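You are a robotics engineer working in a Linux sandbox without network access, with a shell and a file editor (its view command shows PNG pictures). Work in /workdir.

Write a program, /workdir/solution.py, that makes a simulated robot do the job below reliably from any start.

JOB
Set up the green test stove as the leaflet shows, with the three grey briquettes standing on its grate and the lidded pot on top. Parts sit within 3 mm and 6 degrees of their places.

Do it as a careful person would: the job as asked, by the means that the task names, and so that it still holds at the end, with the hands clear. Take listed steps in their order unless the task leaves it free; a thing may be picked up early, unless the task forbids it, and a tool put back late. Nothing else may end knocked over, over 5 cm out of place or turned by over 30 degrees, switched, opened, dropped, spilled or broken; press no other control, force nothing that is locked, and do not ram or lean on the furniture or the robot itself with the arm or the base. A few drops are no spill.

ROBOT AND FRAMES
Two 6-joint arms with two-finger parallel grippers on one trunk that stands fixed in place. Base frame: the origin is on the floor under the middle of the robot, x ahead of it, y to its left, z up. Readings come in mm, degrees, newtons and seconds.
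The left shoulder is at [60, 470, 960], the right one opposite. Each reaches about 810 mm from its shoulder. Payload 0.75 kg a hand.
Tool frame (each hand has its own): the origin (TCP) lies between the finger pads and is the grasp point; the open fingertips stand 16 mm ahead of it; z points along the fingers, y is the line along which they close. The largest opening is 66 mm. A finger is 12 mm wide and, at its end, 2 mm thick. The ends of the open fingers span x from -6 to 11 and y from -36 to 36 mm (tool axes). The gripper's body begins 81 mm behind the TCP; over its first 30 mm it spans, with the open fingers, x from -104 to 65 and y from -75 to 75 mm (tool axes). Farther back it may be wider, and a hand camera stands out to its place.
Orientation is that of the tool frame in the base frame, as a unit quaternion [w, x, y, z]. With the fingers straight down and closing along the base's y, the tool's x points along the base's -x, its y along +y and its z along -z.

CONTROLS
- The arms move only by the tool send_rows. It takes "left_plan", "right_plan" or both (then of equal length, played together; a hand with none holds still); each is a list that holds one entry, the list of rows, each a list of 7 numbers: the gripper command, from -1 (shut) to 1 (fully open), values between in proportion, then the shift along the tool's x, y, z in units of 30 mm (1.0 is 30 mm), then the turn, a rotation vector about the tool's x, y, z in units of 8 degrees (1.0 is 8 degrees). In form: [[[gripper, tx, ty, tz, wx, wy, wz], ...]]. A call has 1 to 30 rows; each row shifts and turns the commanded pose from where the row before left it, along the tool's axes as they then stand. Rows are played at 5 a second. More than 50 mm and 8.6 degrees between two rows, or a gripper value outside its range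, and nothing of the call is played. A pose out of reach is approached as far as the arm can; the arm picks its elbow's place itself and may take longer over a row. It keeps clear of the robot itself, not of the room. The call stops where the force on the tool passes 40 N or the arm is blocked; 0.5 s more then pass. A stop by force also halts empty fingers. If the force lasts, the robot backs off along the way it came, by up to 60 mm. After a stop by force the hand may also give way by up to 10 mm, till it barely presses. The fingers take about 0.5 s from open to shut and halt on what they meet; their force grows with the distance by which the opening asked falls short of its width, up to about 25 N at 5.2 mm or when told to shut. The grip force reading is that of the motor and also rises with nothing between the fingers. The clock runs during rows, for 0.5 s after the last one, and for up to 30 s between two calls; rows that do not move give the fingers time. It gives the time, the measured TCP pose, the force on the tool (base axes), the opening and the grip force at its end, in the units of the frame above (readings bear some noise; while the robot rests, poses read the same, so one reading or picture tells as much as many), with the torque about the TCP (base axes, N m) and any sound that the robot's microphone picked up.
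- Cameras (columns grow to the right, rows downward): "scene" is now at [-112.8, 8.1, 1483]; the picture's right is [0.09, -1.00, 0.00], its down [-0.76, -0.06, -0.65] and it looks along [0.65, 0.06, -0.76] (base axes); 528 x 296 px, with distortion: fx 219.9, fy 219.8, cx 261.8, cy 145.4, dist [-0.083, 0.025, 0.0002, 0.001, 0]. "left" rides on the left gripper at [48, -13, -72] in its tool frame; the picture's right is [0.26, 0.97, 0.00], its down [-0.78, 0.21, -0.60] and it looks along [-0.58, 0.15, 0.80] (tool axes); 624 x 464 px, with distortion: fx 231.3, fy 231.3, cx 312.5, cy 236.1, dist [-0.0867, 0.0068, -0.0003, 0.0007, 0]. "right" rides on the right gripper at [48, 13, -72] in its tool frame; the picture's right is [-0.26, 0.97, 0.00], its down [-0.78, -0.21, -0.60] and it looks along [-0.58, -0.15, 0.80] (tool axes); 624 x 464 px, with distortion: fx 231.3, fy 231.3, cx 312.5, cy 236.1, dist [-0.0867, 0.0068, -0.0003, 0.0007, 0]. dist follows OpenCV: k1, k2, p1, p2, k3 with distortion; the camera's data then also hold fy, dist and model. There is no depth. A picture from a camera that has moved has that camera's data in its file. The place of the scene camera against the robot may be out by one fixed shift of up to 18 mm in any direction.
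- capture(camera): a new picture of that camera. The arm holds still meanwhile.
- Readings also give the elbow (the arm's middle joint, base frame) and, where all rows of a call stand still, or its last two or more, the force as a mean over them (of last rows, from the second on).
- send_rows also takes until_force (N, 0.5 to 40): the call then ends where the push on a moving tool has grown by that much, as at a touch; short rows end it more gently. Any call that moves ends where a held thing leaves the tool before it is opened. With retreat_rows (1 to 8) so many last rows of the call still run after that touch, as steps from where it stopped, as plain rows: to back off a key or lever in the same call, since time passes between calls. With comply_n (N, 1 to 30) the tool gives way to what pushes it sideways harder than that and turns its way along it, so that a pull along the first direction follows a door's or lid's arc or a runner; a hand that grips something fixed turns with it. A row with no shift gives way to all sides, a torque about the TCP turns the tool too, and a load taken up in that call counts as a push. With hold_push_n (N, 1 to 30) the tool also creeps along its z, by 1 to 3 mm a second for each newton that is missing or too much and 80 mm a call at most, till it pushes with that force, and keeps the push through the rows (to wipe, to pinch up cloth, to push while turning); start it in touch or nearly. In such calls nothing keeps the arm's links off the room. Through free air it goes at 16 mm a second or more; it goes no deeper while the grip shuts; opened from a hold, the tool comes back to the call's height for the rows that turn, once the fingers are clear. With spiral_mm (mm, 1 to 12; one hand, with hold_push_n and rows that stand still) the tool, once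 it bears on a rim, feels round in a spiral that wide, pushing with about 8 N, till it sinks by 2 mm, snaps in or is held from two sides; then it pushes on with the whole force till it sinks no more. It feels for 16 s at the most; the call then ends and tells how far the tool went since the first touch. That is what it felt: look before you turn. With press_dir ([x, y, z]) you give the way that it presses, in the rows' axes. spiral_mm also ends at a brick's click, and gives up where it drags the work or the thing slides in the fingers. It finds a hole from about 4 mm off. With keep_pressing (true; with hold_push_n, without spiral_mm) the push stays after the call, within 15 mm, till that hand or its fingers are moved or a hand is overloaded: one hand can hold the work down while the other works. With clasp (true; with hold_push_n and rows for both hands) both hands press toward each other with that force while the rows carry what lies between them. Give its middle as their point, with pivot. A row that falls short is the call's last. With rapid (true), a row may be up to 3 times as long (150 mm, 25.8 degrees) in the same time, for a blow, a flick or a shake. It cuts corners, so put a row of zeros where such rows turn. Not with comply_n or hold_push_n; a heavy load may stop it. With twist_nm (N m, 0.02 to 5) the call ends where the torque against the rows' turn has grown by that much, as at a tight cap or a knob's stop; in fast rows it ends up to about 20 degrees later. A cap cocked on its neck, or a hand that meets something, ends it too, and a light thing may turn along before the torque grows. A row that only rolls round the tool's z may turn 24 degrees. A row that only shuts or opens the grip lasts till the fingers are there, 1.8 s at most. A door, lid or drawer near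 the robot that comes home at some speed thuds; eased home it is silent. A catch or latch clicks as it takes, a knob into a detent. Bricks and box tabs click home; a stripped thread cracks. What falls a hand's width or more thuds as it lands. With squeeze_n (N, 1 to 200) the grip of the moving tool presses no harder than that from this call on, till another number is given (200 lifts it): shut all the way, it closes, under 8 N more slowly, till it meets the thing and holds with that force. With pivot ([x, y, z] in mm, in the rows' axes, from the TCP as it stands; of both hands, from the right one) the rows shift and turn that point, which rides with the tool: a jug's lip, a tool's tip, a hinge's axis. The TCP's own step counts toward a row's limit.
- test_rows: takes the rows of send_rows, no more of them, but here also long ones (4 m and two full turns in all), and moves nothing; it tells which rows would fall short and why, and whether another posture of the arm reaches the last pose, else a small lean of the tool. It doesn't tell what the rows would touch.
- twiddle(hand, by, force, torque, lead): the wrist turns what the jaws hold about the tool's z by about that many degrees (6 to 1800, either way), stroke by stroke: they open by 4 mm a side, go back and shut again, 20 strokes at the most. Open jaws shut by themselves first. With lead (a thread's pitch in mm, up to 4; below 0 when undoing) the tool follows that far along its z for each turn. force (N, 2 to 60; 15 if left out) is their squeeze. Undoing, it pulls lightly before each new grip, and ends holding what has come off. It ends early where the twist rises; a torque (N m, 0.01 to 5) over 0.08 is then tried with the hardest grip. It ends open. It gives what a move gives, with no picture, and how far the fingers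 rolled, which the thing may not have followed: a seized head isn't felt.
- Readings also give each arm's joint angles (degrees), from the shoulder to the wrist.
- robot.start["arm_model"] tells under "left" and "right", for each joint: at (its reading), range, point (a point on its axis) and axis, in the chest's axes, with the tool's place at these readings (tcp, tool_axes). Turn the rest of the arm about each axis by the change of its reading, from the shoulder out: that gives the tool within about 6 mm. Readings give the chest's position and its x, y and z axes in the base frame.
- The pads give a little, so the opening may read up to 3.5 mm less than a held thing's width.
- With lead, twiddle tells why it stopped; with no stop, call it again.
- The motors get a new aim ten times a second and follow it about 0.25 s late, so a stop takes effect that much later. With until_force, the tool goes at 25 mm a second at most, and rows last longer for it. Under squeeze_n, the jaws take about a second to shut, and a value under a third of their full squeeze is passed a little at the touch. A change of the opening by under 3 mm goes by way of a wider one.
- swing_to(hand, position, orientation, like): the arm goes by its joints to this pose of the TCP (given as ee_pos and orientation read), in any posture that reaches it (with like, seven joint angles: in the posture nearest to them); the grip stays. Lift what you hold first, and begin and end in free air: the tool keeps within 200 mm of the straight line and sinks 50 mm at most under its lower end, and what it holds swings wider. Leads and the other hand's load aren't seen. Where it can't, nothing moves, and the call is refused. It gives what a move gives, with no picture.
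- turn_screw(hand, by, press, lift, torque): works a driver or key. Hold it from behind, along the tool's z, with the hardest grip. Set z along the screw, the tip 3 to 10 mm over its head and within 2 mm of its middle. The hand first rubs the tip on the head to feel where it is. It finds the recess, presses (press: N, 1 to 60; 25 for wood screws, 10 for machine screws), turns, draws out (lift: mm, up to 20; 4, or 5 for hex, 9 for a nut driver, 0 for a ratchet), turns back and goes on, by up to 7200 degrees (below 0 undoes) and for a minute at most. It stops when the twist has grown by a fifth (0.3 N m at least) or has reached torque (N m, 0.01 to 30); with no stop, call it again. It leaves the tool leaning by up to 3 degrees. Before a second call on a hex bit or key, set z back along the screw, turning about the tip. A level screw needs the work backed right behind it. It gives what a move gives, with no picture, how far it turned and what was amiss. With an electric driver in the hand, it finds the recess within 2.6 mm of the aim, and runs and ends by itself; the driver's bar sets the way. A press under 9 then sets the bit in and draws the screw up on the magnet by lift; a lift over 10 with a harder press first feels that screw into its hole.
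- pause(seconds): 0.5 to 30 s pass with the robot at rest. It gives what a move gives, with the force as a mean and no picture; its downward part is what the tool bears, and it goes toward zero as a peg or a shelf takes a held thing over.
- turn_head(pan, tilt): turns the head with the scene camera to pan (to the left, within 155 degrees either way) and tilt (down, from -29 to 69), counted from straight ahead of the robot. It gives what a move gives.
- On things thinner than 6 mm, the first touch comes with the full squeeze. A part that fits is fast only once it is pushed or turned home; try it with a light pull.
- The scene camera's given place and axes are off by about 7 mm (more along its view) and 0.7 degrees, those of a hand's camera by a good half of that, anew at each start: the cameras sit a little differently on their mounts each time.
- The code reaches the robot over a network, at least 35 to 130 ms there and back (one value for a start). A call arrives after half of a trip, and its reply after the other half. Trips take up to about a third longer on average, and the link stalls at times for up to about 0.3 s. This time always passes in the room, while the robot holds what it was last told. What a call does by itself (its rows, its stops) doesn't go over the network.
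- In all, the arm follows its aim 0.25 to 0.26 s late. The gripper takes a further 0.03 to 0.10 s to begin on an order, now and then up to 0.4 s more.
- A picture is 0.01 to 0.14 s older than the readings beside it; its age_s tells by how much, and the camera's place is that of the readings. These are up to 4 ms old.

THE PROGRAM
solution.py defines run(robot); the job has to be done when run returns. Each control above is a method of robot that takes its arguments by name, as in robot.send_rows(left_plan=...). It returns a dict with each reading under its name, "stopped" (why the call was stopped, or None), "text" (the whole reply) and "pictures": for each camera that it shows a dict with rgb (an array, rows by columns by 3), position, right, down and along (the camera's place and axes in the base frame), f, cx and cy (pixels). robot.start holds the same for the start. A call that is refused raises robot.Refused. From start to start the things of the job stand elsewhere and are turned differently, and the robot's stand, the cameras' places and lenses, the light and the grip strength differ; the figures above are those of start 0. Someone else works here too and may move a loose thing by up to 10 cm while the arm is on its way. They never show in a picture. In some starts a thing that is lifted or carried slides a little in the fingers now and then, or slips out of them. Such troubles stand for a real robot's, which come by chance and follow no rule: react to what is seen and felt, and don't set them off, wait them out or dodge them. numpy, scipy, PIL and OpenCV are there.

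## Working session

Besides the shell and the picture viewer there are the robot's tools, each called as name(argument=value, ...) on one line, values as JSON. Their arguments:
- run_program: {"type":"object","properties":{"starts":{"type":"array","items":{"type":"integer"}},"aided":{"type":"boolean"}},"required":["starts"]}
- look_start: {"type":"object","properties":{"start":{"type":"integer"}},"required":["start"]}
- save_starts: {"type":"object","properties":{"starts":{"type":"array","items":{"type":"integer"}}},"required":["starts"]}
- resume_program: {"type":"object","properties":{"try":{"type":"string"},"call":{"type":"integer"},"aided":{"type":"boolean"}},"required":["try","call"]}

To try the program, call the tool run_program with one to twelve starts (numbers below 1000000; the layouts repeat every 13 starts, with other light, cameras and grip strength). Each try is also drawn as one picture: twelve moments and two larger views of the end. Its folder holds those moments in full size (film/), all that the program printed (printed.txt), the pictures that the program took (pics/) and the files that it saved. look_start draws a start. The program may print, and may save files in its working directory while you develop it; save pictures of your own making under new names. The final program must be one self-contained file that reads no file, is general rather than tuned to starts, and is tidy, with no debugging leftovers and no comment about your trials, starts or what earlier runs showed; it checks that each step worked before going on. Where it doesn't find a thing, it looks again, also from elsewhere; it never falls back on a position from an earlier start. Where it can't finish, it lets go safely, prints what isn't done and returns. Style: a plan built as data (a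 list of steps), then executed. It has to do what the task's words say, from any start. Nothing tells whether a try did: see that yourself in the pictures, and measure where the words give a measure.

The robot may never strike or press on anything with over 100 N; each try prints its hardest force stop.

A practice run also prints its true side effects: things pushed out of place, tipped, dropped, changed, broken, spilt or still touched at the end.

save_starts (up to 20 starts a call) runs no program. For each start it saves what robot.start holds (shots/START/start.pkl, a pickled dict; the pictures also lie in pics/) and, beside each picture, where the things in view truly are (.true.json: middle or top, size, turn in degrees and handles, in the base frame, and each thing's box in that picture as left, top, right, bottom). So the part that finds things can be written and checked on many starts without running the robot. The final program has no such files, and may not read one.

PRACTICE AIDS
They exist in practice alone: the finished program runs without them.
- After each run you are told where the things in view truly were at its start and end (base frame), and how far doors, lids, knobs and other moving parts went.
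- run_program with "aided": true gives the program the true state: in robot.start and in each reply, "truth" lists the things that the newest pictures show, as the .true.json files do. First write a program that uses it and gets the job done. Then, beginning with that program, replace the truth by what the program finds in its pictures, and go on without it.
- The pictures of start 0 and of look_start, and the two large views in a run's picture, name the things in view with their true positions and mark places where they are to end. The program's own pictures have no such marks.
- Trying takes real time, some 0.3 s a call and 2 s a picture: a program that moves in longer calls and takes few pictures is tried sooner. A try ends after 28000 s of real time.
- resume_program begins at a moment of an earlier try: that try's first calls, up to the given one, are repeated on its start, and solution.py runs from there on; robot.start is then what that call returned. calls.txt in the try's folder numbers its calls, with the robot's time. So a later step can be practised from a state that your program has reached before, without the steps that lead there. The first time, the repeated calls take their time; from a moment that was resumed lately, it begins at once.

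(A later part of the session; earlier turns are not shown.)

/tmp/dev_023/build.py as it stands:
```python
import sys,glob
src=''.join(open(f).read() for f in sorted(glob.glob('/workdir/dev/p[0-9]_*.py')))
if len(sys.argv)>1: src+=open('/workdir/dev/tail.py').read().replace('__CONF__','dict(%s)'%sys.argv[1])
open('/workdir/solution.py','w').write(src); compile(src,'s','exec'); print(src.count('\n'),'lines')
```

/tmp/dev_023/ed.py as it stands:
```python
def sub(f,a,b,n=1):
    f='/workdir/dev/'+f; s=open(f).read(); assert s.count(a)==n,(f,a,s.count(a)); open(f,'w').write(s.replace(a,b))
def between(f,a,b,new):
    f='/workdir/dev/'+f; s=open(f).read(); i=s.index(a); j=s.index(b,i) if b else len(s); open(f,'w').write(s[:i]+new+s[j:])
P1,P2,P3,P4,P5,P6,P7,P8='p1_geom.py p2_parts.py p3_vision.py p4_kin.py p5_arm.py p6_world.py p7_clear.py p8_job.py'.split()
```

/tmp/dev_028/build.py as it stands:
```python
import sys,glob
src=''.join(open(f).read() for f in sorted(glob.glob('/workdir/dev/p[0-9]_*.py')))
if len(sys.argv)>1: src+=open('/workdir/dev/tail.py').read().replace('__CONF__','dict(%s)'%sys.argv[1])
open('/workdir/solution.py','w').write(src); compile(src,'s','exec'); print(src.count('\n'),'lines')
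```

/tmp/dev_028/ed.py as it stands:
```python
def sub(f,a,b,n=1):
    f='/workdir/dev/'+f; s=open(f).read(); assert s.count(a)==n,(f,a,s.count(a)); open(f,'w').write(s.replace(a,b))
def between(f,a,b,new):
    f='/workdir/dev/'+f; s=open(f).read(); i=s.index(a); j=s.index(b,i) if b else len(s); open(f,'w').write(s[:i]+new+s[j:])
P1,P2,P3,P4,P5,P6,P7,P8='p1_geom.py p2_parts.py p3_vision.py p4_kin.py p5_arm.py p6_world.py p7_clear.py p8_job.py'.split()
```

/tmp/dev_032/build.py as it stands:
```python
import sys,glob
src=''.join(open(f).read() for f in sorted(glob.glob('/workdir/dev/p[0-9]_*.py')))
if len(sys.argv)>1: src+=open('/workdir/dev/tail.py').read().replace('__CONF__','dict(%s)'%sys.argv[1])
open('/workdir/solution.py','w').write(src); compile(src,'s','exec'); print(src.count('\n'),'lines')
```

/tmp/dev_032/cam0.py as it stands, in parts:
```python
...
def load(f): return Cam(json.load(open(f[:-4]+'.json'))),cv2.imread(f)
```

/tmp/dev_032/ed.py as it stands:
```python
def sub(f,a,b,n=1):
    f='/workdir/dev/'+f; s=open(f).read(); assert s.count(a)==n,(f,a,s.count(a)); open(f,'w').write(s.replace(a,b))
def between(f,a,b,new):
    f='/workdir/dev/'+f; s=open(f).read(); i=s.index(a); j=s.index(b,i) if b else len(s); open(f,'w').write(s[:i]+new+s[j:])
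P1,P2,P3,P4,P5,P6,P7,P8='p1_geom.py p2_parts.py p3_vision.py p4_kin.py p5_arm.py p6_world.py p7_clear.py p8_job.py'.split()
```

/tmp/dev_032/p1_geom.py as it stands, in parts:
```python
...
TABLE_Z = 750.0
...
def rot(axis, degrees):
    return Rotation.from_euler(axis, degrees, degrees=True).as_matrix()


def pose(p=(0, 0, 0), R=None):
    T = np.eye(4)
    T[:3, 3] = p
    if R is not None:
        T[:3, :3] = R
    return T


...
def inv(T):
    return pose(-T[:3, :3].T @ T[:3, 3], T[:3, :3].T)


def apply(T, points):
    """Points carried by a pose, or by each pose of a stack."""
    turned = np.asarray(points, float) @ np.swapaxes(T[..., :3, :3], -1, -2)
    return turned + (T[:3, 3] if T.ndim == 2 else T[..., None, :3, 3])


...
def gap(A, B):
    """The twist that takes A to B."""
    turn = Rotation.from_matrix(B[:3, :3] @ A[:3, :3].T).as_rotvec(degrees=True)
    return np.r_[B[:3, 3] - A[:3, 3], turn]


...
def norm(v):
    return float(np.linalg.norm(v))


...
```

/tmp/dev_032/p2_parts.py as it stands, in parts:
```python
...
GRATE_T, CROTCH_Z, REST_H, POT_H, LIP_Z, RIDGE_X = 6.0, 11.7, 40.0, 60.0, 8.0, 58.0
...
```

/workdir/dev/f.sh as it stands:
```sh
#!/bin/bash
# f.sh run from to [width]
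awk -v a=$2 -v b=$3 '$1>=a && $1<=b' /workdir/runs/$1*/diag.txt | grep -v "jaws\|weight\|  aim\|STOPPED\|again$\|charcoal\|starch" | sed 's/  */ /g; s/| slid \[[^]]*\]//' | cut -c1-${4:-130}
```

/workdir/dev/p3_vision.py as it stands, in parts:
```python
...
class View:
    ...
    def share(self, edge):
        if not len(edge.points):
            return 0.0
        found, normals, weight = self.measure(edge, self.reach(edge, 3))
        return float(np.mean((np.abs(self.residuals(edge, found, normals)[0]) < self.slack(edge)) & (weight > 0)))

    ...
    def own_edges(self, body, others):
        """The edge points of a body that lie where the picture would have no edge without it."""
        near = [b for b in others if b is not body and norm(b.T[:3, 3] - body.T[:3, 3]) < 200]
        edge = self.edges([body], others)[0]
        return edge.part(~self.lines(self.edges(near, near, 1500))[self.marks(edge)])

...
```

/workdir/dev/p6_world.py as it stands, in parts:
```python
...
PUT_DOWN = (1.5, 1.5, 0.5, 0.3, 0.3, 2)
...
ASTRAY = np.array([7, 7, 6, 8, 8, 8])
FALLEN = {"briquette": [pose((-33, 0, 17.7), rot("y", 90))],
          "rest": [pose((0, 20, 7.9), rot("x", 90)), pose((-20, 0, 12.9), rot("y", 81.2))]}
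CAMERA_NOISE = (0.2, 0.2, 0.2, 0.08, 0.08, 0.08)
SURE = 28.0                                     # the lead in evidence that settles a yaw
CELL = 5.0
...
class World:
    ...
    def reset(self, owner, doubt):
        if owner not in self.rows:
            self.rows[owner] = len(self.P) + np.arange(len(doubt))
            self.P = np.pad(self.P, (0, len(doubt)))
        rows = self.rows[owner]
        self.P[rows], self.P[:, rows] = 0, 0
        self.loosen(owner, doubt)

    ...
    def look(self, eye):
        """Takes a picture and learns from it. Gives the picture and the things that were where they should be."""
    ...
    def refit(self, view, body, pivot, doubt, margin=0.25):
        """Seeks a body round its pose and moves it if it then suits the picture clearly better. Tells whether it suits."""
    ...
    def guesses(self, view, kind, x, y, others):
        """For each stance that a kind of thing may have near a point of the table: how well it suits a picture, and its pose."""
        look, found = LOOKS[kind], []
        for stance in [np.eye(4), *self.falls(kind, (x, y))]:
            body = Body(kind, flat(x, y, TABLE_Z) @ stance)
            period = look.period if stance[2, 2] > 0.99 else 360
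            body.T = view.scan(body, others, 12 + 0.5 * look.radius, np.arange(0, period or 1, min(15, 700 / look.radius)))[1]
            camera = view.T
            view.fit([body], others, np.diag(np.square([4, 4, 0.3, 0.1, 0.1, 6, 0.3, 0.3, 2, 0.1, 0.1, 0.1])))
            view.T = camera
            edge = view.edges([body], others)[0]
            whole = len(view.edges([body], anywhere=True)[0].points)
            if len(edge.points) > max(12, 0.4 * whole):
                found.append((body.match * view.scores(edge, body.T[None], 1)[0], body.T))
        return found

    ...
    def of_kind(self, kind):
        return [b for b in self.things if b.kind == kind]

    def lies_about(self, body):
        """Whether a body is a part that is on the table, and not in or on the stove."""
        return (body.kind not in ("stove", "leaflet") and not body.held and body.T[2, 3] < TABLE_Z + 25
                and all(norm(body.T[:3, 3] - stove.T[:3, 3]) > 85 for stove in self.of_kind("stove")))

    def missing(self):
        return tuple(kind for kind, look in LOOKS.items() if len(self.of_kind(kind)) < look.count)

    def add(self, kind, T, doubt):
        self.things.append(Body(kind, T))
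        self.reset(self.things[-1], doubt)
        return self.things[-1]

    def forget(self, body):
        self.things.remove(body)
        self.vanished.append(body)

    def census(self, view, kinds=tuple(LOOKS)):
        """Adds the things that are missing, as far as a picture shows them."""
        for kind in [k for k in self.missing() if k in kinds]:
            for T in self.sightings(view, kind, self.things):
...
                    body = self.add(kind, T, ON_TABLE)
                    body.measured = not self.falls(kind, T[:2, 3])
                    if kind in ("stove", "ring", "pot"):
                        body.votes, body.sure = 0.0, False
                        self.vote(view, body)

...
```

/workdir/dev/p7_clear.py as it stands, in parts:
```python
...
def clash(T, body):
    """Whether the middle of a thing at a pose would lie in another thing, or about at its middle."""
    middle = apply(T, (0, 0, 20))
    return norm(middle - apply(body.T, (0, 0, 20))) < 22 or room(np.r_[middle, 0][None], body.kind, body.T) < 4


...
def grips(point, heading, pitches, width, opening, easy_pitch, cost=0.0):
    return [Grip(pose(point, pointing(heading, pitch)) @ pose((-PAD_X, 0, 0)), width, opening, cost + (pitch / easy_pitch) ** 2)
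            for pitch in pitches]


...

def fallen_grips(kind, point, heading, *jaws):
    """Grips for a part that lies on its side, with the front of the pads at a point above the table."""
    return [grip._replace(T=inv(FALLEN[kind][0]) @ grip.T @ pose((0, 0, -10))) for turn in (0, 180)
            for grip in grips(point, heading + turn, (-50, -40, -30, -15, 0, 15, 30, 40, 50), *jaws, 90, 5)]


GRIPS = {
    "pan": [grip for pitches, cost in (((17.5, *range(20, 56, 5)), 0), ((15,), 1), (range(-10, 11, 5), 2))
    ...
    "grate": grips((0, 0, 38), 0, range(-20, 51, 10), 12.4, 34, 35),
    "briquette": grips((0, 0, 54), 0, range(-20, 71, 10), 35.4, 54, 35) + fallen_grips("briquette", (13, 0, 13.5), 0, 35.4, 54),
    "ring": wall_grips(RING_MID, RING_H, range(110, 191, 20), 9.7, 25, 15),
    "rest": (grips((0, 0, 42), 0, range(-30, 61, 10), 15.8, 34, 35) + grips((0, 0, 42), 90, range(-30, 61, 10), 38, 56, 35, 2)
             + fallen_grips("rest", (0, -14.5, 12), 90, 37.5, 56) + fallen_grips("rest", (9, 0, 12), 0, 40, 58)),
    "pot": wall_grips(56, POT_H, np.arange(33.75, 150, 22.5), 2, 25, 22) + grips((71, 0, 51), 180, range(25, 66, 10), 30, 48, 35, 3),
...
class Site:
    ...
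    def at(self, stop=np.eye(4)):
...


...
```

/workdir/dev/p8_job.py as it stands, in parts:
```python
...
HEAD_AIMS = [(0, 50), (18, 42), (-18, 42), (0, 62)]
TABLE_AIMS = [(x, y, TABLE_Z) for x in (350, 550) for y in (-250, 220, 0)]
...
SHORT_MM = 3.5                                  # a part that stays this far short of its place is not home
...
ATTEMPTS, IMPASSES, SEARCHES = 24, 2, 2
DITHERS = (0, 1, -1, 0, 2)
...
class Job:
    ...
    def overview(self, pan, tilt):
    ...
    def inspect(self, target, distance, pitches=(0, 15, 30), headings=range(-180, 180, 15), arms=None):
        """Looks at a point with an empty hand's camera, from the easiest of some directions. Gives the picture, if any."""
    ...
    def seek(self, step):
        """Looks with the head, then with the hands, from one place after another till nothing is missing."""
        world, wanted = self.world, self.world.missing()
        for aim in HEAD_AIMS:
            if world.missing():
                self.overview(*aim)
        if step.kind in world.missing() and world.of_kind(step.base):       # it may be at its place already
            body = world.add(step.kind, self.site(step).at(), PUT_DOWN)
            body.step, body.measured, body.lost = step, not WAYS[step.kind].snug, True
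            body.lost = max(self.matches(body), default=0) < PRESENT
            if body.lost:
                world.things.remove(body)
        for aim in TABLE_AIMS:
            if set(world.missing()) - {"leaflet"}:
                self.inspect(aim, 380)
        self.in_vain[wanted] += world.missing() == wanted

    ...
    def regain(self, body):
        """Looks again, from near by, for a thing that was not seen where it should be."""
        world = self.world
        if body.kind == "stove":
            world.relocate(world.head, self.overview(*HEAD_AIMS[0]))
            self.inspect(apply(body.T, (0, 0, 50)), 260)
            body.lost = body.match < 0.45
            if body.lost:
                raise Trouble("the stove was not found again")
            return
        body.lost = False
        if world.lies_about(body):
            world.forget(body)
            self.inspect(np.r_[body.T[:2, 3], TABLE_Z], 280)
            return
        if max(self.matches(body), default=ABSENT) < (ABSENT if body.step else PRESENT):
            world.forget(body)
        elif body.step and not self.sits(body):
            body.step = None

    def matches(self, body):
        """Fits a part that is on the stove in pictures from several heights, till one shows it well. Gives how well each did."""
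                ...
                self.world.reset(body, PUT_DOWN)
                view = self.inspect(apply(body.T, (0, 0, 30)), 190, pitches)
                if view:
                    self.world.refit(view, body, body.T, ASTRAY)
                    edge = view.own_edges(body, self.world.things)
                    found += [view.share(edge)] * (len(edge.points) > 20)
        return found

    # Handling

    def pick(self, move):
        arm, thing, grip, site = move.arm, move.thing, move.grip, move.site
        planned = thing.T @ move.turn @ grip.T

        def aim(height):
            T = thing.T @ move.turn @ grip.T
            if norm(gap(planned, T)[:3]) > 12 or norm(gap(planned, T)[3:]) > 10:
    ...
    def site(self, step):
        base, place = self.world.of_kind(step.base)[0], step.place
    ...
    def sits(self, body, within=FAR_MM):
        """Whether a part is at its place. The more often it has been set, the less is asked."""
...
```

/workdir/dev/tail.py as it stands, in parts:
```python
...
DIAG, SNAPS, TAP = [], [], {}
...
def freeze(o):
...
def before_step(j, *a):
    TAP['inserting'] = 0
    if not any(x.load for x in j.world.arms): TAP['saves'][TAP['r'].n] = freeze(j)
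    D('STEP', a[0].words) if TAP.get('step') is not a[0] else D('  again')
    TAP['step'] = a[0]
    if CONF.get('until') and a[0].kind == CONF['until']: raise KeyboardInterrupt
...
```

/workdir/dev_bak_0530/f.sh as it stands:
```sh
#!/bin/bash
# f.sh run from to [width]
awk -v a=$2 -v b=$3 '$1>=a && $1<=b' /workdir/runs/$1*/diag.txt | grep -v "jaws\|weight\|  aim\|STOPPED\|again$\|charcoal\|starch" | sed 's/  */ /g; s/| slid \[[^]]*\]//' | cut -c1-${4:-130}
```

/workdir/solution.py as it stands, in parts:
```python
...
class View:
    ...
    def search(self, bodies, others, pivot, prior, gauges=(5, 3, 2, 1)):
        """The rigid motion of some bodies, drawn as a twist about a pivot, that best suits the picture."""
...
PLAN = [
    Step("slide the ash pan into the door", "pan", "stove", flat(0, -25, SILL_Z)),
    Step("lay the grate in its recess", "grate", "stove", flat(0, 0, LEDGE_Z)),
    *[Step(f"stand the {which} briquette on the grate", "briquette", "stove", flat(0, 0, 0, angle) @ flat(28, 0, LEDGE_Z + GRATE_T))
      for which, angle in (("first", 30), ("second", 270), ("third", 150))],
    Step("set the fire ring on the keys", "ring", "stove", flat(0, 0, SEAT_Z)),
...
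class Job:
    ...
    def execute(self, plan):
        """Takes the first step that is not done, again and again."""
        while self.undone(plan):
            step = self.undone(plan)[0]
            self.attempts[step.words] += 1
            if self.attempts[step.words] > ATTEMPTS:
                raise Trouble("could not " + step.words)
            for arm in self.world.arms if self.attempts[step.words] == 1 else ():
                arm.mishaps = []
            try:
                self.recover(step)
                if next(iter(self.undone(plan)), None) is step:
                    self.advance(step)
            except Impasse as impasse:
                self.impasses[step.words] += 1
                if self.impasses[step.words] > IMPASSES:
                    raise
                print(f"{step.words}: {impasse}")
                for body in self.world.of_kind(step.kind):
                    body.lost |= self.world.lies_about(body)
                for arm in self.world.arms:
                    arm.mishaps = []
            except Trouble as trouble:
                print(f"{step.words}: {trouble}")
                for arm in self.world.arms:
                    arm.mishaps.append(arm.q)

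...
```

```bash
cd /workdir && cat dev/t11.py && python3 - <<'E'
exec(open('dev/ed.py').read())
sub(P6,'''pose((-20, 0, 12.9), rot("y", 81.2))]}''','''pose((-20, 0, 12.9), rot("y", 81.2)), pose((0, 0, REST_H), rot("x", 180))]}
WEDGED = {"rest": [pose((0, 0, 25), rot("x", lean)) @ pose((0, 0, -20)) for lean in (46, -46)]}      # if dropped onto its place''')
sub(P6,'''period = look.period if stance[2, 2] > 0.99 else 360''','''period = look.period if abs(stance[2, 2]) > 0.99 else 360''')
sub(P6,'''not body.held and body.T[2, 3] < TABLE_Z + 25''','''not body.held and apply(body.T, (0, 0, 20))[2] < TABLE_Z + 45''')
between(P7,'def fallen_grips(','GRIPS = {','''def fallen_grips(stance, point, heading, *jaws):
    """Grips for a part that has fallen over, with the front of the pads at a point above the table."""
    return [grip._replace(T=inv(stance) @ grip.T @ pose((0, 0, -10))) for turn in (0, 180)
            for grip in grips(point, heading + turn, (-50, -40, -30, -15, 0, 15, 30, 40, 50, 60), *jaws, 90, 5)]


''')
sub(P7,'''fallen_grips("briquette", (13, 0, 13.5), 0, 35.4, 54),''','''fallen_grips(FALLEN["briquette"][0], (13, 0, 13.5), 0, 35.4, 54),''')
sub(P7,'''             + fallen_grips("rest", (0, -14.5, 12), 90, 37.5, 56) + fallen_grips("rest", (9, 0, 12), 0, 40, 58)),''','''             + fallen_grips(FALLEN["rest"][0], (0, -14.5, 12), 90, 37.5, 56) + fallen_grips(FALLEN["rest"][0], (9, 0, 12), 0, 40, 58)
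             + fallen_grips(FALLEN["rest"][2], (0, 4, 33), 90, 26, 44)),''')
E
grep -n "def pointing" -A6 dev/p1_geom.py
```

```text
exec(open('dev/t5.py').read().split("if __name__")[0])
kind=sys.argv[1]; rng=np.random.default_rng(int(sys.argv[2]))
for trial in range(int(sys.argv[3])):
    n=rng.integers(13); W=World(Fake(st)); S,B=layout(n); t=time.time()
    for step in PLAN:
        if step.kind==kind: break
        b=[b for b in B if b.kind==step.kind and not b.step][0]; b.T=[x for x in B if x.kind==step.base][0].T@step.place; b.step=step
    b=[b for b in B if b.kind==kind][rng.integers(3)]; bare=bare_of(S,B)
    while True:
        p=b.T[:2,3]+rng.normal(0,50,2); T=flat(*p,750,rng.uniform(0,360))@FALLEN[kind]
        if all(room(placed(BALLS[kind],T),x.kind,x.T)>-3 for x in B if x is not b) and bare[tuple(np.clip(((p-FIELD[0,0])/CELL).astype(int),0,150))]>15: break
    b.T=T; o='%d (%.0f,%.0f,%.0f) gap %.0f'%(n,*p,yaw_of(T),min(room(placed(BALLS[kind],T),x.kind,x.T) for x in B if x is not b))
    site=Site(step.place,[b for b in B if b.kind==step.base][0],step)
    for att in range(4):
        try: m=Planner(W.arms,B,bare).next_move([b],site)
        except Trouble: o+=' NONE'; break
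        o+=' %s:%s%.0f/%.0f'%(m.thing.kind[:2],m.arm.side[0].upper(),tilt_of(m.grip.T@np.diag([1,1,-1,1])),m.cost)+('' if m.site.step else '>(%.0f,%.0f)'%tuple(m.site.at()[:2,3])+"_"*(tilt_of(m.site.at())>45))
        m.thing.T=m.site.at(); m.thing.step=m.site.step
        if m.site.step: break
    print(o,'%.0fs'%(time.time()-t),flush=True)
```

```bash
cd /workdir && sed -i 's/@FALLEN\[kind\]$/@FALLEN[kind][int(sys.argv[4])]/; s/for att in range(4)/for att in range(6)/' dev/t11.py && export OMP_NUM_THREADS=1; (timeout 500 python3 dev/t11.py rest 1 8 2 > /tmp/a.txt 2>&1 & timeout 500 python3 dev/t11.py rest 2 8 2 > /tmp/b.txt 2>&1; wait); cat /tmp/a.txt /tmp/b.txt
```

```text
6 (282,215,0) gap 35 NONE 135s
3 (279,10,0) gap 39 NONE 97s
8 (359,166,0) gap 40 re:L130/23>(380,-15)_ re:R50/17>(440,25) re:L30/5 20s
10 (308,278,0) gap 17 re:L140/22>(318,-55)_ re:R50/16>(330,-35) re:L20/5 22s
6 (265,271,0) gap 40 NONE 126s
1 (333,137,0) gap 26 re:L130/21>(318,-55)_ re:R50/16>(315,20) re:L20/4 20s
4 (357,-54,0) gap 40 re:R120/33>(377,-65)_ re:L40/20 7s
10 (333,263,0) gap -1 re:L0/1>(305,230) re:L120/21>(348,-50)_ re:R60/16>(335,-5) re:L20/5 46s
0 (392,314,0) gap 15 re:L140/20>(318,-55)_ re:R50/16>(315,20) re:L20/4 26s
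11 (288,82,0) gap 28 NONE 38s
6 (265,124,0) gap 40 re:R140/20>(332,-70)_ re:R50/13>(285,-5) re:L0/2 24s
10 (352,116,0) gap -0 re:L120/22>(348,-50)_ re:R60/16>(335,-5) re:L20/5 21s
Traceback (most recent call last):
  File "/workdir/dev/t11.py", line 15, in <module>
    try: m=Planner(W.arms,B,bare).next_move([b],site)
           ~~~~~~~~~~~~~~~~~~~~~~~~~~~~~~~~^^^^^^^^^^
  File "/workdir/dev/p7_clear.py", line 316, in next_move
    for thing in [b for b in candidates if tilt_of(b.T) > 45]:      # it may have to be laid elsewhere before it can be stood up
                                           ~~~~~~~^^^^^
  File "/workdir/dev/p1_geom.py", line 65, in tilt_of
    return math.degrees(math.acos(min(1.0, T[2, 2])))
                        ~~~~~~~~~^^^^^^^^^^^^^^^^^^^
ValueError: math domain error
```

```bash
cd /workdir && python3 - <<'E'
exec(open('dev/ed.py').read())
sub(P1,'math.acos(min(1.0, T[2, 2]))','math.acos(np.clip(T[2, 2], -1, 1))')
between(P8,'''            body = world.add(step.kind, self.site(step).at(), PUT_DOWN)''','''        for aim in TABLE_AIMS:''','''            self.regain(world.add(step.kind, self.site(step).at(), PUT_DOWN))
''')
between(P8,'''        if max(self.matches(body), default=ABSENT)''','''    # Handling''','''        if self.presence(body) < (ABSENT if body.step else PRESENT):
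            world.forget(body)
        elif body.step and not self.sits(body):
            body.step = None

    def presence(self, body):
        """Fits a part that is on the stove in pictures from several heights, till one shows it well. Gives how well the best did."""
        world, home, found = self.world, body.T, []
        for pitches in ((10, 20), (35, 45), (0,)):
            body.T = home
            world.reset(body, PUT_DOWN)
            view = self.inspect(apply(home, (0, 0, 30)), 190, pitches)
            for T in [body.T, *(home @ stance for stance in WEDGED.get(body.kind, []))] if view else ():
                body.T = T
                world.refit(view, body, T, ASTRAY)
                edge = view.own_edges(body, world.things)
                found += [(view.share(edge), body.T)] * (len(edge.points) > 20)
            share, body.T = max(found, key=lambda entry: entry[0], default=(ABSENT, home))
            if share > PRESENT:
                break
        return share

''')
E
grep -n "matches" dev/p*.py dev/tail.py; python3 dev/build.py "resume=('038_start91',605)"; grep -n "605\|604\|606" runs/038_start91/calls.txt | cut -c1-100 | head -5; python3 -c "
import pickle; s=pickle.load(open('runs/038_start91/log.pkl','rb'))[1]; print(sorted(s)[-8:]); s=pickle.load(open('runs/038_start95/log.pkl','rb'))[1]; print(sorted(s)[-10:])"
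```

```text
dev/p3_vision.py:217:        """Notes for each body how many of its edge points are in view and what share of them matches."""
2112 lines
309:309 605.7 s send_rows
604:604 1133.2 s send_rows
605:605 1134.3 s send_rows
606:606 1135.2 s swing_to
[426, 463, 519, 551, 587, 652, 659, 692]
[339, 381, 424, 462, 524, 547, 586, 608, 635, 673]
```

```bash
cd /workdir && python3 - <<'E'
exec(open('dev/ed.py').read())
sub('tail.py',"    if not any(x.load for x in j.world.arms): TAP['saves'][TAP['r'].n] = freeze(j)","    TAP['saves'][TAP['r'].n] = freeze(j)")
E
python3 dev/build.py "resume=('038_start91',652),until='pot'"
```

```text
2112 lines
```

resume_program(try="038_start91", call=652, aided=true)

```text
start 91: the program ran to its end; ended at 1739 s after 148 calls; force stops 1, the hardest at 40 N; side effects: none; picture: runs/039_start91/film.png
truly, at the start (base frame, mm): silver ash pan middle [356.0, -276.0, 764.0], turned -71.0 degrees; black grate middle [460.0, 277.0, 774.0], turned -84.0 degrees; grey test briquette middle [315.0, -77.0, 783.0], turned -48.0 degrees; grey test briquette middle [488.0, -237.0, 783.0], turned -95.0 degrees; grey test briquette middle [478.0, -309.0, 783.0], turned -4.0 degrees; clay fire ring middle [480.0, -114.0, 787.0], turned -103.0 degrees; black pot rest middle [350.0, 305.0, 770.0], turned -124.0 degrees; black pot rest middle [286.0, 317.0, 770.0], turned -10.0 degrees; black pot rest middle [313.0, 144.0, 770.0], turned 102.0 degrees; silver test pot middle [638.0, 344.0, 780.0], turned 84.0 degrees; silver pot lid middle [653.0, -114.0, 768.0], turned -86.0 degrees; green stove body middle [450.0, 100.0, 785.0], turned -45.0 degrees; pink serving spoon middle [647.0, 37.0, 757.0], turned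 166.0 degrees
truly, at the end (base frame, mm): silver ash pan middle [433.0, 82.0, 770.0], turned -45.0 degrees; black grate middle [450.0, 100.0, 824.0], turned -156.0 degrees; grey test briquette middle [442.0, 127.0, 839.0], turned -130.0 degrees; grey test briquette middle [477.0, 92.0, 839.0], turned -71.0 degrees; grey test briquette middle [430.0, 80.0, 839.0], turned -66.0 degrees; clay fire ring middle [450.0, 100.0, 849.0], turned -165.0 degrees; black pot rest middle [391.0, 116.0, 885.0], turned 166.0 degrees; black pot rest middle [465.0, 43.0, 885.0], turned -74.0 degrees; black pot rest middle [491.0, 143.0, 885.0], turned -134.0 degrees; silver test pot middle [638.0, 344.0, 780.0], turned 84.0 degrees; silver pot lid middle [653.0, -114.0, 768.0], turned -86.0 degrees; green stove body middle [450.0, 100.0, 785.0], turned -45.0 degrees; pink serving spoon middle [647.0, 37.0, 757.0], turned 166.0 degrees; charcoal lump middle [827.0, 117.0, 754.0], turned 90.0 degrees
set the third pot rest in its notch: the rest is not where it was
set the third pot rest in its notch: the rest is not where it was
set the third pot rest in its notch: the rest is not where it was
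set the third pot rest in its notch: the rest is not where it was
set the third pot rest in its notch: the rest is not where it was
set the third pot rest in its notch: the rest is not where it was
set the third pot rest in its notch: the rest is not where it was
set the third pot rest in its notch: the rest is not where it was
set the third pot rest in its notch: the rest is not where it was
```

```bash
cd /workdir && dev/f.sh 039_start91 650 999 150 | grep -v "look scene" | head -75
```

```text
 652 0 STEP set the third pot rest in its notch
 656 1314 TRUTH black pot rest [464.0, 43.0, 890.0] -73.0 tilt 49
 656 1314 found re(550,40,-180,lying) missing ()
 659 1326 look right st83 pa79 li88 po86 ri86 re98 re6!
 659 1326 FORGET rest [550.4 39.7 762.9] 0.06 173
 659 1326 TROUBLE the rest is not where it was
 664 1344 found re(550,39,-179,lying) missing ()
 667 1357 look right st72 pa88 li88 po86 ri79 re100 re12!
 667 1357 FORGET rest [550.4 39.4 762.9] 0.12 189
 667 1357 TROUBLE the rest is not where it was
 672 1375 found re(550,40,-179,lying) missing ()
 675 1388 look right st77 pa85 li88 po86 ri76 re98 re11!
 675 1388 FORGET rest [550.4 39.6 762.9] 0.11 184
 675 1388 TROUBLE the rest is not where it was
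 680 1406 found re(550,40,-179,lying) missing ()
 683 1419 look right st77 pa73 li87 po86 ri71 re96 re10!
 683 1419 FORGET rest [550.4 40. 762.9] 0.10 174
 683 1419 TROUBLE the rest is not where it was
 688 1438 found re(550,40,-179,lying) missing ()
 691 1451 look right st79 pa82 li89 po82 ri76 re98 re11!
 691 1451 FORGET rest [550.4 39.7 762.9] 0.11 192
 691 1451 TROUBLE the rest is not where it was
 696 1469 found re(550,39,-179,lying) missing ()
 699 1482 look right st76 pa79 li89 po88 ri78 re100 re14!
 699 1482 FORGET rest [550.4 39.4 762.9] 0.14 188
 699 1482 TROUBLE the rest is not where it was
 704 1501 found re(550,40,-178,lying) missing ()
 707 1513 look right st78 pa80 li86 po82 ri79 re98 re13!
 707 1513 FORGET rest [550.3 39.6 762.9] 0.13 198
 707 1513 TROUBLE the rest is not where it was
 712 1532 found re(550,40,-179,lying) missing ()
 715 1544 look right st74 pa81 li91 po78 ri80 re98 re13!
 715 1544 FORGET rest [550.4 39.5 762.9] 0.13 190
 715 1544 TROUBLE the rest is not where it was
 720 1563 found re(550,40,-179,lying) missing ()
 723 1575 look right st77 pa81 li87 po82 ri74 re100 re8!
 723 1575 FORGET rest [550.4 39.5 762.9] 0.08 191
 723 1575 TROUBLE the rest is not where it was
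 734 1610 REGAIN rest [469.9 40.9 866. ]
 736 1621 look left st28! pa91 li94 po74 gr32! br28! br61 br64 ri79 re72 re24!
 736 1621 PICK rest [486.4 44.5 872.6] right pitch 0 w 38 cost 12.5 to [340. -60. 750.]
 742 1642 look right li89 po74 br60 ri85 re70 re50
 744 1645 look right li86 po82 br51 br59 br92 re62 ri81 re69 re90
 748 1650 look right li86 br57 br55 br92 re91 ri90 re55 re79
 750 1654 look right li87 po73 br39! ri95 re71 RE77  tilt 48.6 true 50
 752 1658 look right st58 pa69 li82 br7! br37! re78 ri83 re61 RE90  tilt 1.1 true 2 off [ 0.2 1.6 87.3]
 754 1662 look right st63 pa54 re60 ri70 RE90  tilt 0.3 true 1 off [ 0.7 1.2 44.8]
 757 1666 look right st65 pa44! ri78 RE88  tilt 0.2 true 1 off [-0. 0.1 16.4]
 760 1670 look right st60 pa46 ri67 RE87  tilt 0.3 true 1 off [ 0. 1.6 -2.1]
 760 1670 insert table True [ 0. 1.6 -2.1]
 764 1675 look right st67 pa56 re71 ri82 re74 re95
 764 1675 PUT rest [ 2.7 -0.5 1. ] 
 764 1675 PICK rest [338.2 -62.1 749.5] left pitch 30 w 16 cost 3.9 to goal
 771 1694 look left st67 pa77 li97 ri92 re53 re96
 773 1697 look left st64 pa64 li94 re96
 779 1704 look left st50 pa50 li94 re86
 781 1708 look left st69 pa81 li100 ri85 re50 RE81  tilt 0.4 true 0
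 783 1713 look left li91 gr50 br49 ri89 RE78  tilt 0.4 true 0 off [-0. -2.8 62.5]
 785 1716 look left li88 gr40! br44! br57 ri91 re31! RE76  tilt 7.9 true 8 off [-0.3 -3.7 27.3]
 794 1731 look left li100 gr19! br47 br82 ri82 RE45  tilt 0.6 true 1 off [ 1.3 0.7 -2.4]
 794 1731 insert rest True [ 1.3 0.7 -2.4]
 796 1734 look left li100 gr18! br47 br78 ri84 RE44  tilt 0.3 true 0 off [0.7 0.4 0.2]
 800 1739 look left li91 gr52 br44! ri94 re76
 800 1739 PUT rest [ 0.7 -0.7 0.1] true [ 1.5 -0.3 1. ] tilt 0 fwd/left bel [-0.6 -0.3] true [-1.5 -0.2]
 800 1739 STEP set the pot on the rests
 800 1739 END 628 s real, 152 s cpu
```

```bash
cd /workdir && python3 - <<'E'
exec(open('dev/ed.py').read())
s=open('dev/p8_job.py').read(); line=[l for l in s.split('\n') if l.startswith('ABSENT, PRESENT')][0]
sub(P8,line+'\n','')
sub(P6,'SURE = 28.0 ','ABSENT, PRESENT = 0.27, 0.5                     # shares of matching edges that show a thing not to be there, and to be there\nSURE = 28.0 ')
sub(P6,'''    def census(self, view''','''    def refuted(self, kind, T):
        """Whether closer looks have twice shown that there is no such thing at a pose."""
        return sum(b.kind == kind and b.seen > 40 and b.match < ABSENT and norm(gap(b.T, T)[:3]) < 10 for b in self.vanished) > 1

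    def census(self, view''')
sub(P6,'if kind in self.missing() and not any(clash(T, b) for b in self.things):','if kind in self.missing() and not self.refuted(kind, T) and not any(clash(T, b) for b in self.things):')
between(P8,'''        for aim in HEAD_AIMS:
            if world.missing():
                self.overview(*aim)
        if step.kind''','''        for aim in TABLE_AIMS:''','''        if any(b.kind == step.kind for b in world.vanished) and step.kind in wanted and world.of_kind(step.base):
            self.regain(world.add(step.kind, self.site(step).at(), PUT_DOWN))       # it may have fallen onto its place
        for aim in HEAD_AIMS:
            if world.missing():
                self.overview(*aim)
''')
E
sed -n '/def seek/,/def survey/p' dev/p8_job.py; python3 dev/build.py "resume=('038_start95',586),until='pot'"
```

```text
    def seek(self, step):
        """Looks with the head, then with the hands, from one place after another till nothing is missing."""
        world, wanted = self.world, self.world.missing()
        if any(b.kind == step.kind for b in world.vanished) and step.kind in wanted and world.of_kind(step.base):
            self.regain(world.add(step.kind, self.site(step).at(), PUT_DOWN))       # it may have fallen onto its place
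        for aim in HEAD_AIMS:
            if world.missing():
                self.overview(*aim)
        for aim in TABLE_AIMS:
            if set(world.missing()) - {"leaflet"}:
                self.inspect(aim, 380)
        self.in_vain[wanted] += world.missing() == wanted

    def survey(self):
2116 lines
```

resume_program(try="038_start95", call=586, aided=true)

```text
start 95: the program ran to its end; ended at 1551 s after 84 calls; force stops 0; side effects: none; picture: runs/040_start95/film.png
truly, at the start (base frame, mm): silver ash pan middle [384.0, -299.0, 764.0], turned 178.0 degrees; black grate middle [533.0, 225.0, 774.0], turned -94.0 degrees; grey test briquette middle [472.0, -263.0, 783.0], turned -77.0 degrees; grey test briquette middle [575.0, -261.0, 783.0], turned -83.0 degrees; grey test briquette middle [539.0, -326.0, 783.0], turned -106.0 degrees; clay fire ring middle [533.0, -157.0, 787.0], turned 88.0 degrees; black pot rest middle [352.0, 7.0, 770.0], turned 97.0 degrees; black pot rest middle [359.0, 170.0, 770.0], turned -53.0 degrees; black pot rest middle [418.0, 193.0, 770.0], turned 55.0 degrees; silver test pot middle [741.0, 145.0, 780.0], turned -39.0 degrees; silver pot lid middle [688.0, -268.0, 768.0], turned -173.0 degrees; green stove body middle [500.0, 50.0, 785.0], turned -45.0 degrees; pink serving spoon middle [697.0, -13.0, 757.0], turned 166.0 degrees
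truly, at the end (base frame, mm): silver ash pan middle [483.0, 31.0, 770.0], turned -45.0 degrees; black grate middle [501.0, 49.0, 824.0], turned -158.0 degrees; grey test briquette middle [480.0, 31.0, 839.0], turned -130.0 degrees; grey test briquette middle [493.0, 77.0, 839.0], turned -120.0 degrees; grey test briquette middle [527.0, 44.0, 839.0], turned -163.0 degrees; clay fire ring middle [499.0, 50.0, 849.0], turned 75.0 degrees; black pot rest middle [440.0, 65.0, 885.0], turned 165.0 degrees; black pot rest middle [514.0, -10.0, 885.0], turned -74.0 degrees; black pot rest middle [541.0, 92.0, 885.0], turned 45.0 degrees; silver test pot middle [741.0, 145.0, 780.0], turned -39.0 degrees; silver pot lid middle [688.0, -268.0, 768.0], turned -173.0 degrees; green stove body middle [500.0, 50.0, 785.0], turned -45.0 degrees; pink serving spoon middle [697.0, -13.0, 757.0], turned 166.0 degrees; stove leaflet middle [474.0, 515.0, 883.0], turned -90.0 degrees
```

```bash
cd /workdir && dev/f.sh 040_start95 580 999 150 | head -50
```

```text
 586 0 STEP set the third pot rest in its notch
 587 1343 REGAIN rest [528.8 -8.9 866.3]
 590 1355 TRUTH black pot rest [336.0, 37.0, 770.0] -174.0 tilt 180
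 590 1355 look right st60 ri84 li92 po86 gr29! br49 br87 br38! re94 pa57 re59 re23!
 592 1363 look right st65 ri81 li85 po91 br48 br82 br66 re80 pa75 re76 re14!
 592 1363 FORGET rest [542.7 -5.3 877.4] 0.17 147
 595 1374 look scene st86 le87 ri87 li92 po95 br45 re71 pa77 re74
 597 1379 look scene st83 le87 ri89 li95 po96 br42! re59 pa73 re74
 599 1384 look scene st83 le82 ri91 li92 po97 br50 re88 pa71 re76
 601 1387 look scene st81 le88 ri86 li96 po94 br40! re68 pa47 re81
 603 1396 look right re80
 606 1411 look left st79 le94 ri92 br71 br51 re59 pa95 re83
 608 1418 look left st76 le98 ri83 pa68 re93
 608 1418 found re(351,38,119,lying) missing ()
 610 1432 look left st80 ri87 po68 pa94 re82
 610 1432 STANCE 180 -> 180
 610 1432 PICK rest [350. 38.2 789.9] right pitch 140 w 26 cost 27.7 to [352.7 -55. 757.9]
 616 1463 look right st71 ri76 re71 re77
 618 1466 look right st78 re84
 624 1473 look right st67 re79
 626 1477 look right st71 ri74 re71 RE71  tilt 175.7 true 175
 628 1484 look right st55 ri65 pa71 RE71  tilt 90.0 true 90 off [-1. 85.4 2. ]
 630 1487 look right st57 li92 pa59 RE73  tilt 89.6 true 90 off [ 0.9 46.2 0.8]
 632 1490 look right st58 li94 pa43! RE74  tilt 89.9 true 90 off [ 0.3 16.2 0.3]
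 635 1495 look right st60 li94 pa86 RE73  tilt 89.8 true 90 off [ 1. -0.2 0. ]
 635 1495 insert table True [ 1. -0.2 0. ]
 639 1500 TRUTH black pot rest [355.0, -64.0, 758.0] -120.0 tilt 90
 639 1500 look right st57 li92 pa62 re71
 639 1500 PUT rest [ 0.5 -1.4 0.3] 
 639 1500 PICK rest [351.6 -54. 757.5] right pitch 60 w 38 cost 16.0 to goal
 643 1509 look right st75 re82
 645 1511 look right st85 re79
 650 1517 look right re75
 652 1521 look right st73 RE65  tilt 90.0 true 90
 654 1528 look right ri86 li85 po85 br46 re70 RE80  tilt 3.2 true 2 off [-1.1 2.5 63.8]
 656 1531 look right ri87 li82 po85 br45! br92 br62 re68 re67 RE87  tilt 7.9 true 10 off [ 0.9 -4.6 27.6]
 664 1544 look right ri91 li82 br58 br63 re56 re89 RE86  tilt 0.7 true 4 off [0.1 2.2 0.5]
 664 1544 insert rest True [0.1 2.2 0.5]
 666 1546 look right ri91 li86 br65 br61 re67 re87 RE87  tilt 0.2 true 4 off [0.7 0.7 1.1]
 670 1551 look right ri90 li86 po84 br59 re69 re90
 670 1551 PUT rest [ 1.1 -0.5 0.7] true [ 1.8 -0.3 1. ] tilt 0 fwd/left bel [-0.9 -0.6] true [-1.1 -1.4]
 670 1551 STEP set the pot on the rests
 670 1551 END 313 s real, 65 s cpu
```

```bash
cd /workdir && python3 dev/build.py && cat > dev/lint.py <<'E'
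import ast,re,collections,builtins
src=open('/workdir/solution.py').read(); tree=ast.parse(src)
loads=collections.Counter(); defs=[]
for n in ast.walk(tree):
    if isinstance(n,ast.Name) and isinstance(n.ctx,ast.Load): loads[n.id]+=1
    if isinstance(n,ast.Attribute) and isinstance(n.ctx,ast.Load): loads[n.attr]+=1
    if isinstance(n,(ast.FunctionDef,ast.ClassDef)): defs.append((n.name,n.lineno))
    if isinstance(n,ast.Name) and isinstance(n.ctx,ast.Store): defs.append((n.id,n.lineno))
    if isinstance(n,ast.Attribute) and isinstance(n.ctx,ast.Store): defs.append((n.attr,n.lineno))
    if isinstance(n,ast.alias): defs.append(((n.asname or n.name),n.lineno))
print('unused',[(d,l) for d,l in defs if not loads[d] and d not in('_','__init__','run')])
G={d for d,_ in defs}|set(dir(builtins))
for f in ast.walk(tree):
    if isinstance(f,ast.FunctionDef):
        used={n.id for n in ast.walk(f) if isinstance(n,ast.Name) and isinstance(n.ctx,ast.Load)}
        st={n.id for n in ast.walk(f) if isinstance(n,ast.Name) and isinstance(n.ctx,ast.Store)}|{a.arg for a in f.args.args}
        u=st-used-{'self','_'}
        if u: print('unused local',f.name,u)
import symtable
def walk(t,top):
    for s in t.get_symbols():
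        if s.is_global() and s.is_referenced() and s.get_name() not in top and not hasattr(builtins,s.get_name()): print('undefined',t.get_name(),s.get_name())
    for c in t.get_children(): walk(c,top)
t=symtable.symtable(src,'s','exec'); walk(t,{s.get_name() for s in t.get_symbols() if s.is_assigned() or s.is_imported() or s.is_namespace()})
print('long',[i+1 for i,l in enumerate(src.split('\n')) if len(l)>135])
print([l.strip()[:90] for l in src.split('\n') if re.search(r'open\(|print\(|truth|pickle|layout|TODO|debug|trial',l)])
E
python3 dev/lint.py; cat dev/p1_geom.py dev/p4_kin.py
```

```text
1971 lines
unused []
unused local slope {'of'}
long [189, 1303, 1359]
['print(f"{step.words}: {impasse}")', 'print(f"{step.words}: {trouble}")', 'print(trouble)', 'print("not done:", step.words)']
import math
from collections import Counter, namedtuple
from itertools import product

import cv2
import numpy as np
from scipy.linalg import block_diag
from scipy.spatial.transform import Rotation

TABLE_Z = 750.0


# ---------------------------------------------------------------- rigid poses

def rot(axis, degrees):
    return Rotation.from_euler(axis, degrees, degrees=True).as_matrix()


def pose(p=(0, 0, 0), R=None):
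    T = np.eye(4)
    T[:3, 3] = p
    if R is not None:
        T[:3, :3] = R
    return T


def flat(x, y, z, yaw=0.0):
    return pose((x, y, z), rot("z", yaw))


def inv(T):
    return pose(-T[:3, :3].T @ T[:3, 3], T[:3, :3].T)


def apply(T, points):
    """Points carried by a pose, or by each pose of a stack."""
    turned = np.asarray(points, float) @ np.swapaxes(T[..., :3, :3], -1, -2)
    return turned + (T[:3, 3] if T.ndim == 2 else T[..., None, :3, 3])


def shifted(T, d):
    return pose(d) @ T


def nudged(T, twist):
    """T moved by a twist (mm, degrees) or a stack of them, in the outer axes and about its own origin."""
    twist = np.asarray(twist, float)
    moved = np.tile(T, twist.shape[:-1] + (1, 1))
    moved[..., :3, :3] = Rotation.from_rotvec(twist[..., 3:], degrees=True).as_matrix() @ T[:3, :3]
    moved[..., :3, 3] += twist[..., :3]
    return moved


def gap(A, B):
    """The twist that takes A to B."""
    turn = Rotation.from_matrix(B[:3, :3] @ A[:3, :3].T).as_rotvec(degrees=True)
    return np.r_[B[:3, 3] - A[:3, 3], turn]


def yaw_of(T):
    return math.degrees(math.atan2(T[1, 0] - T[0, 1], T[0, 0] + T[1, 1]))


def tilt_of(T):
    return math.degrees(math.acos(np.clip(T[2, 2], -1, 1)))


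def wrap(angle, period=360.0):
    return (angle + period / 2) % period - period / 2


def norm(v):
    return float(np.linalg.norm(v))


def unit(v):
    return v / np.maximum(np.linalg.norm(v, axis=-1, keepdims=True), 1e-9)


# ---------------------------------------------------------------- meshes

def sweep(rings, colours, closed):
    """Quads (corners, colour) that join a row of equal polygons."""
    rings = np.asarray(rings, float)
    n, m = rings.shape[:2]
    colours = np.broadcast_to(np.asarray(colours, float), (m, 3))
    quads = [([rings[i, j], rings[(i + 1) % n, j], rings[(i + 1) % n, (j + 1) % m], rings[i, (j + 1) % m]], colours[j])
             for i in range(n if closed else n - 1) for j in range(m)]
    if not closed:
        for cap in (rings[0], rings[-1, ::-1]):
            quads += [([cap[0], cap[j], cap[j + 1], cap[min(j + 2, m - 1)]], colours[0]) for j in range(1, m - 1, 2)]
    return quads


def lathe(profile, colours, arc=None, step=7.5):
    """A profile of (radius, height), anticlockwise, turned about z: fully or through an arc."""
    angles = np.arange(0, 360, step) if arc is None else np.linspace(*arc, int(np.ceil((arc[1] - arc[0]) / step)) + 1)
    rings = [[(r * math.cos(a), r * math.sin(a), z) for r, z in profile] for a in np.radians(angles)]
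    return sweep(rings, colours, arc is None)


def prism(profile, y0, y1, colours, T=np.eye(4)):
    """A convex profile of (x, z), anticlockwise, drawn out from y0 to y1."""
    return sweep([apply(T, [(x, y, z) for x, z in profile]) for y in (y0, y1)], colours, False)


def block(x0, x1, y0, y1, z0, z1, colours, T=np.eye(4)):
    return prism([(x0, z0), (x1, z0), (x1, z1), (x0, z1)], y0, y1, colours, T)


class Mesh:
    """Coloured quads, with the edges that two of them share. The real thing may differ from it by rough mm,
    and the more gloss it has, the less its colours tell which side of an edge is the brighter."""

    def __init__(self, *solids, rough=0.5, gloss=0.0):
        self.rough, self.gloss, quads, edges = rough, gloss, [], []
        for solid in solids:
            sides = {}
            for corners, colour in solid:
                c = np.array(corners)
                if norm(np.cross(c[2] - c[0], c[3] - c[1])) < 1e-6:
                    continue
                for k in range(4):
                    ends = frozenset(tuple(np.round(c[i], 3)) for i in (k, (k + 1) % 4))
                    if len(ends) == 2:
                        sides.setdefault(ends, []).append((len(quads), k))
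                quads.append((c, colour))
            edges += [(*s[0], s[1][0]) for s in sides.values() if len(s) == 2]
        self.quads = np.array([q for q, _ in quads])
        self.colours = np.array([c for _, c in quads])
        self.normals = unit(np.cross(self.quads[:, 2] - self.quads[:, 0], self.quads[:, 3] - self.quads[:, 1]))
        self.face, self.corner, self.other = np.array(edges).T
        self.ends = np.stack([self.quads[self.face, self.corner], self.quads[self.face, (self.corner + 1) % 4]], 1)
        self.crease = (self.normals[self.face] * self.normals[self.other]).sum(1) < 0.8
        middles = self.ends.mean(1)
        circles = np.round(np.c_[np.hypot(middles[:, 0], middles[:, 1]), middles[:, 2]])
        _, circle, count = np.unique(circles, axis=0, return_inverse=True, return_counts=True)
        hollow = self.colours.sum(1) == 0
        self.telling = (count[circle.ravel()] < 36) | hollow[self.face] | hollow[self.other]    # not the same all round

    def outline(self, eye, spacing):
        """Points, so many radians apart, on the creases and contours that face an eye; their directions; whether they tell the yaw."""
        sight = eye - self.ends.mean(1)
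        a, b = ((self.normals[f] * sight).sum(1) > 0 for f in (self.face, self.other))
        shown = np.flatnonzero((a != b) | (self.crease & a))
        run = self.ends[shown, 1] - self.ends[shown, 0]
        reached = np.r_[0, np.cumsum(np.linalg.norm(run, axis=1) / np.linalg.norm(sight[shown], axis=1))]
        marks = np.arange(spacing / 2, reached[-1], spacing)
        k = np.searchsorted(reached, marks) - 1
        part = (marks - reached[k]) / (reached[k + 1] - reached[k])
        return self.ends[shown[k], 0] + run[k] * part[:, None], unit(run[k]), self.telling[shown[k]]


def cast(quads, rays):
    """For rays (x, y, 1) from the origin: the nearest quad that each meets (or -1), and its depth."""
    index = np.flatnonzero(quads[:, :, 2].min(1) > 5)
    corners = quads[index, :, :2] / quads[index, :, 2:]
    low, high = corners.min(1), corners.max(1)
    near = (high >= rays.min(0)).all(1) & (low <= rays.max(0)).all(1)
    index, corners, low, high = index[near], corners[near], low[near], high[near]
    r, q = np.nonzero((rays[:, :1] >= low[:, 0]) & (rays[:, :1] <= high[:, 0])
                      & (rays[:, 1:] >= low[:, 1]) & (rays[:, 1:] <= high[:, 1]))
    a = corners[q] - rays[r, None]
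    b = np.roll(a, -1, 1)
    side = a[..., 0] * b[..., 1] - a[..., 1] * b[..., 0]
    within = (side >= -1e-12).all(1) | (side <= 1e-12).all(1)
    r, q = r[within], index[q[within]]
    n = np.cross(quads[q, 2] - quads[q, 0], quads[q, 3] - quads[q, 1])
    z = (n * quads[q, 0]).sum(1) / ((n[:, :2] * rays[r]).sum(1) + n[:, 2] + 1e-12)
    order = np.argsort(-z)
    face, depth = np.full(len(rays), -1), np.full(len(rays), np.inf)
    face[r[order]], depth[r[order]] = q[order], z[order]
    return face, depth


# ---------------------------------------------------------------- the arm's geometry

UPPER, CRANK, FORE, WRIST = 300.0, 59.5, 300.0, 199.7
SHOULDER = {"left": np.array([60.0, 470.0, 960.0]), "right": np.array([60.0, -470.0, 960.0])}
JOINT_LOW = np.array([-170, -95, 24, -150, 10, -170])
JOINT_HIGH = np.array([170, 71.3, 165, 150, 120, 170])


def turns(axis, degrees, offset=(0, 0, 0)):
    """Poses turned about y or z by an angle or by each of an array of angles."""
    c, s = np.cos(np.radians(degrees)), np.sin(np.radians(degrees))
    a, b = (0, 1) if axis == "z" else (2, 0)
    T = np.tile(pose(offset), np.shape(degrees) + (1, 1))
    T[..., a, a], T[..., a, b], T[..., b, a], T[..., b, b] = c, -s, s, c
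    return T


def links(side, q):
    """The frames after each joint, the last of them at the TCP."""
    T, frames = pose(SHOULDER[side]), []
    offsets = [(0, 0, 0), (0, 0, 0), (CRANK, 0, UPPER), (0, 0, FORE), (0, 0, 0), (0, 0, WRIST)]
    for axis, angle, offset in zip("zyyzyz", np.moveaxis(q, -1, 0), offsets):
        T = T @ turns(axis, angle, offset)
        frames.append(T)
    return frames


def joints(side, T):
    """The joint angles (elbow up) for a pose or a stack of poses; NaN where it is out of reach."""
    R = T[..., :3, :3]
    w = T[..., :3, 3] - WRIST * R[..., :, 2] - SHOULDER[side]
    out, upper, crank = np.hypot(w[..., 0], w[..., 1]), math.hypot(UPPER, CRANK), math.atan2(CRANK, UPPER)
    cos = (out ** 2 + w[..., 2] ** 2 - upper ** 2 - FORE ** 2) / (2 * upper * FORE)
    bend = np.arccos(np.where(np.abs(cos) <= 1, cos, np.nan))
    lean = np.arctan2(out, w[..., 2]) - np.arctan2(FORE * np.sin(bend), upper + FORE * np.cos(bend))
    q1, q2, q3 = np.degrees([np.arctan2(w[..., 1], w[..., 0]), lean - crank, bend + crank])
    W = np.swapaxes(turns("z", q1) @ turns("y", q2 + q3), -1, -2)[..., :3, :3] @ R
    wrist = np.degrees([np.arctan2(W[..., 1, 2], W[..., 0, 2]), np.arccos(np.clip(W[..., 2, 2], -1, 1)),
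                        np.arctan2(W[..., 2, 1], -W[..., 2, 0])])
    return np.stack([q1, q2, q3, *wrist], -1)


def drag(q, weight=0.0):
    """The force (N) that the joints' friction reads as; it grows with the load and as the elbow straightens."""
    return (17.5 + 4000 * weight) / np.sin(np.radians(np.clip(q[..., 2] - 11.2, 10, 90)))


def strain(q, weight=0.0):
    """A cost that grows as joints near their limits and the arm stretches, and is infinite out of reach."""
    room = np.nan_to_num(np.minimum(q - JOINT_LOW, JOINT_HIGH - q), nan=-1)
    cost = 3 * (np.maximum(1 - room / (20, 18, 22, 60, 20, 50), 0) ** 2).sum(-1) + ((q[..., 3] / 90) ** 2 + (q[..., 5] / 250) ** 2)
    cost += (np.maximum(drag(q, weight) - 23, 0) / 6.5) ** 2
    return np.where(room.min(-1) > 2, cost, np.inf)


def pointing(heading, pitch=0.0):
    """Fingers down, then leant by pitch so that they point toward the heading; they close across it."""
    return rot("z", heading) @ rot("y", -pitch) @ np.diag([-1.0, 1.0, -1.0])
```

```bash
cd /workdir && python3 - <<'E'
exec(open('dev/ed.py').read())
sub(P1,'import math\nfrom collections','''"""Sets up the test stove: ash pan, grate, three briquettes, fire ring, three pot rests, pot and lid.

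Models of the things are fitted to the edges in the cameras' pictures, which also tells how far the arms' readings are out.
PLAN lists the steps. For each, an arm and a grip are chosen, and the part is led to its place under the hand's camera and
checked there. Lengths are in mm, angles in degrees, and poses are 4 x 4 matrices in the base frame.
"""
import math
from collections''')
sub(P8,'''            except Trouble as trouble:
                print(trouble)''','''            except (Trouble, robot.Refused) as trouble:
                print(trouble)''')
E
python3 dev/build.py; python3 dev/lint.py; awk 'length>135{print NR": "$0}' solution.py
```

```text
1977 lines
unused []
unused local slope {'of'}
long [195, 1309, 1365]
['print(f"{step.words}: {impasse}")', 'print(f"{step.words}: {trouble}")', 'print(trouble)', 'print("not done:", step.words)']
195:     top = lathe([(46, DOOR_Z), (75, DOOR_Z), (75, RIM_Z), (66.8, RIM_Z), (66.8, SEAT_Z), (53.4, SEAT_Z), (53.4, LEDGE_Z), (46, LEDGE_Z)],
1309:     "briquette": grips((0, 0, 54), 0, range(-20, 71, 10), 35.4, 54, 35) + fallen_grips(FALLEN["briquette"][0], (13, 0, 13.5), 0, 35.4, 54),
1365:             self.cost[g, k] += (4 if body.kind == "leaflet" else 1.5) * math.exp(-space / 8) if space >= 0 else BLOCKED if loose else np.inf
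```

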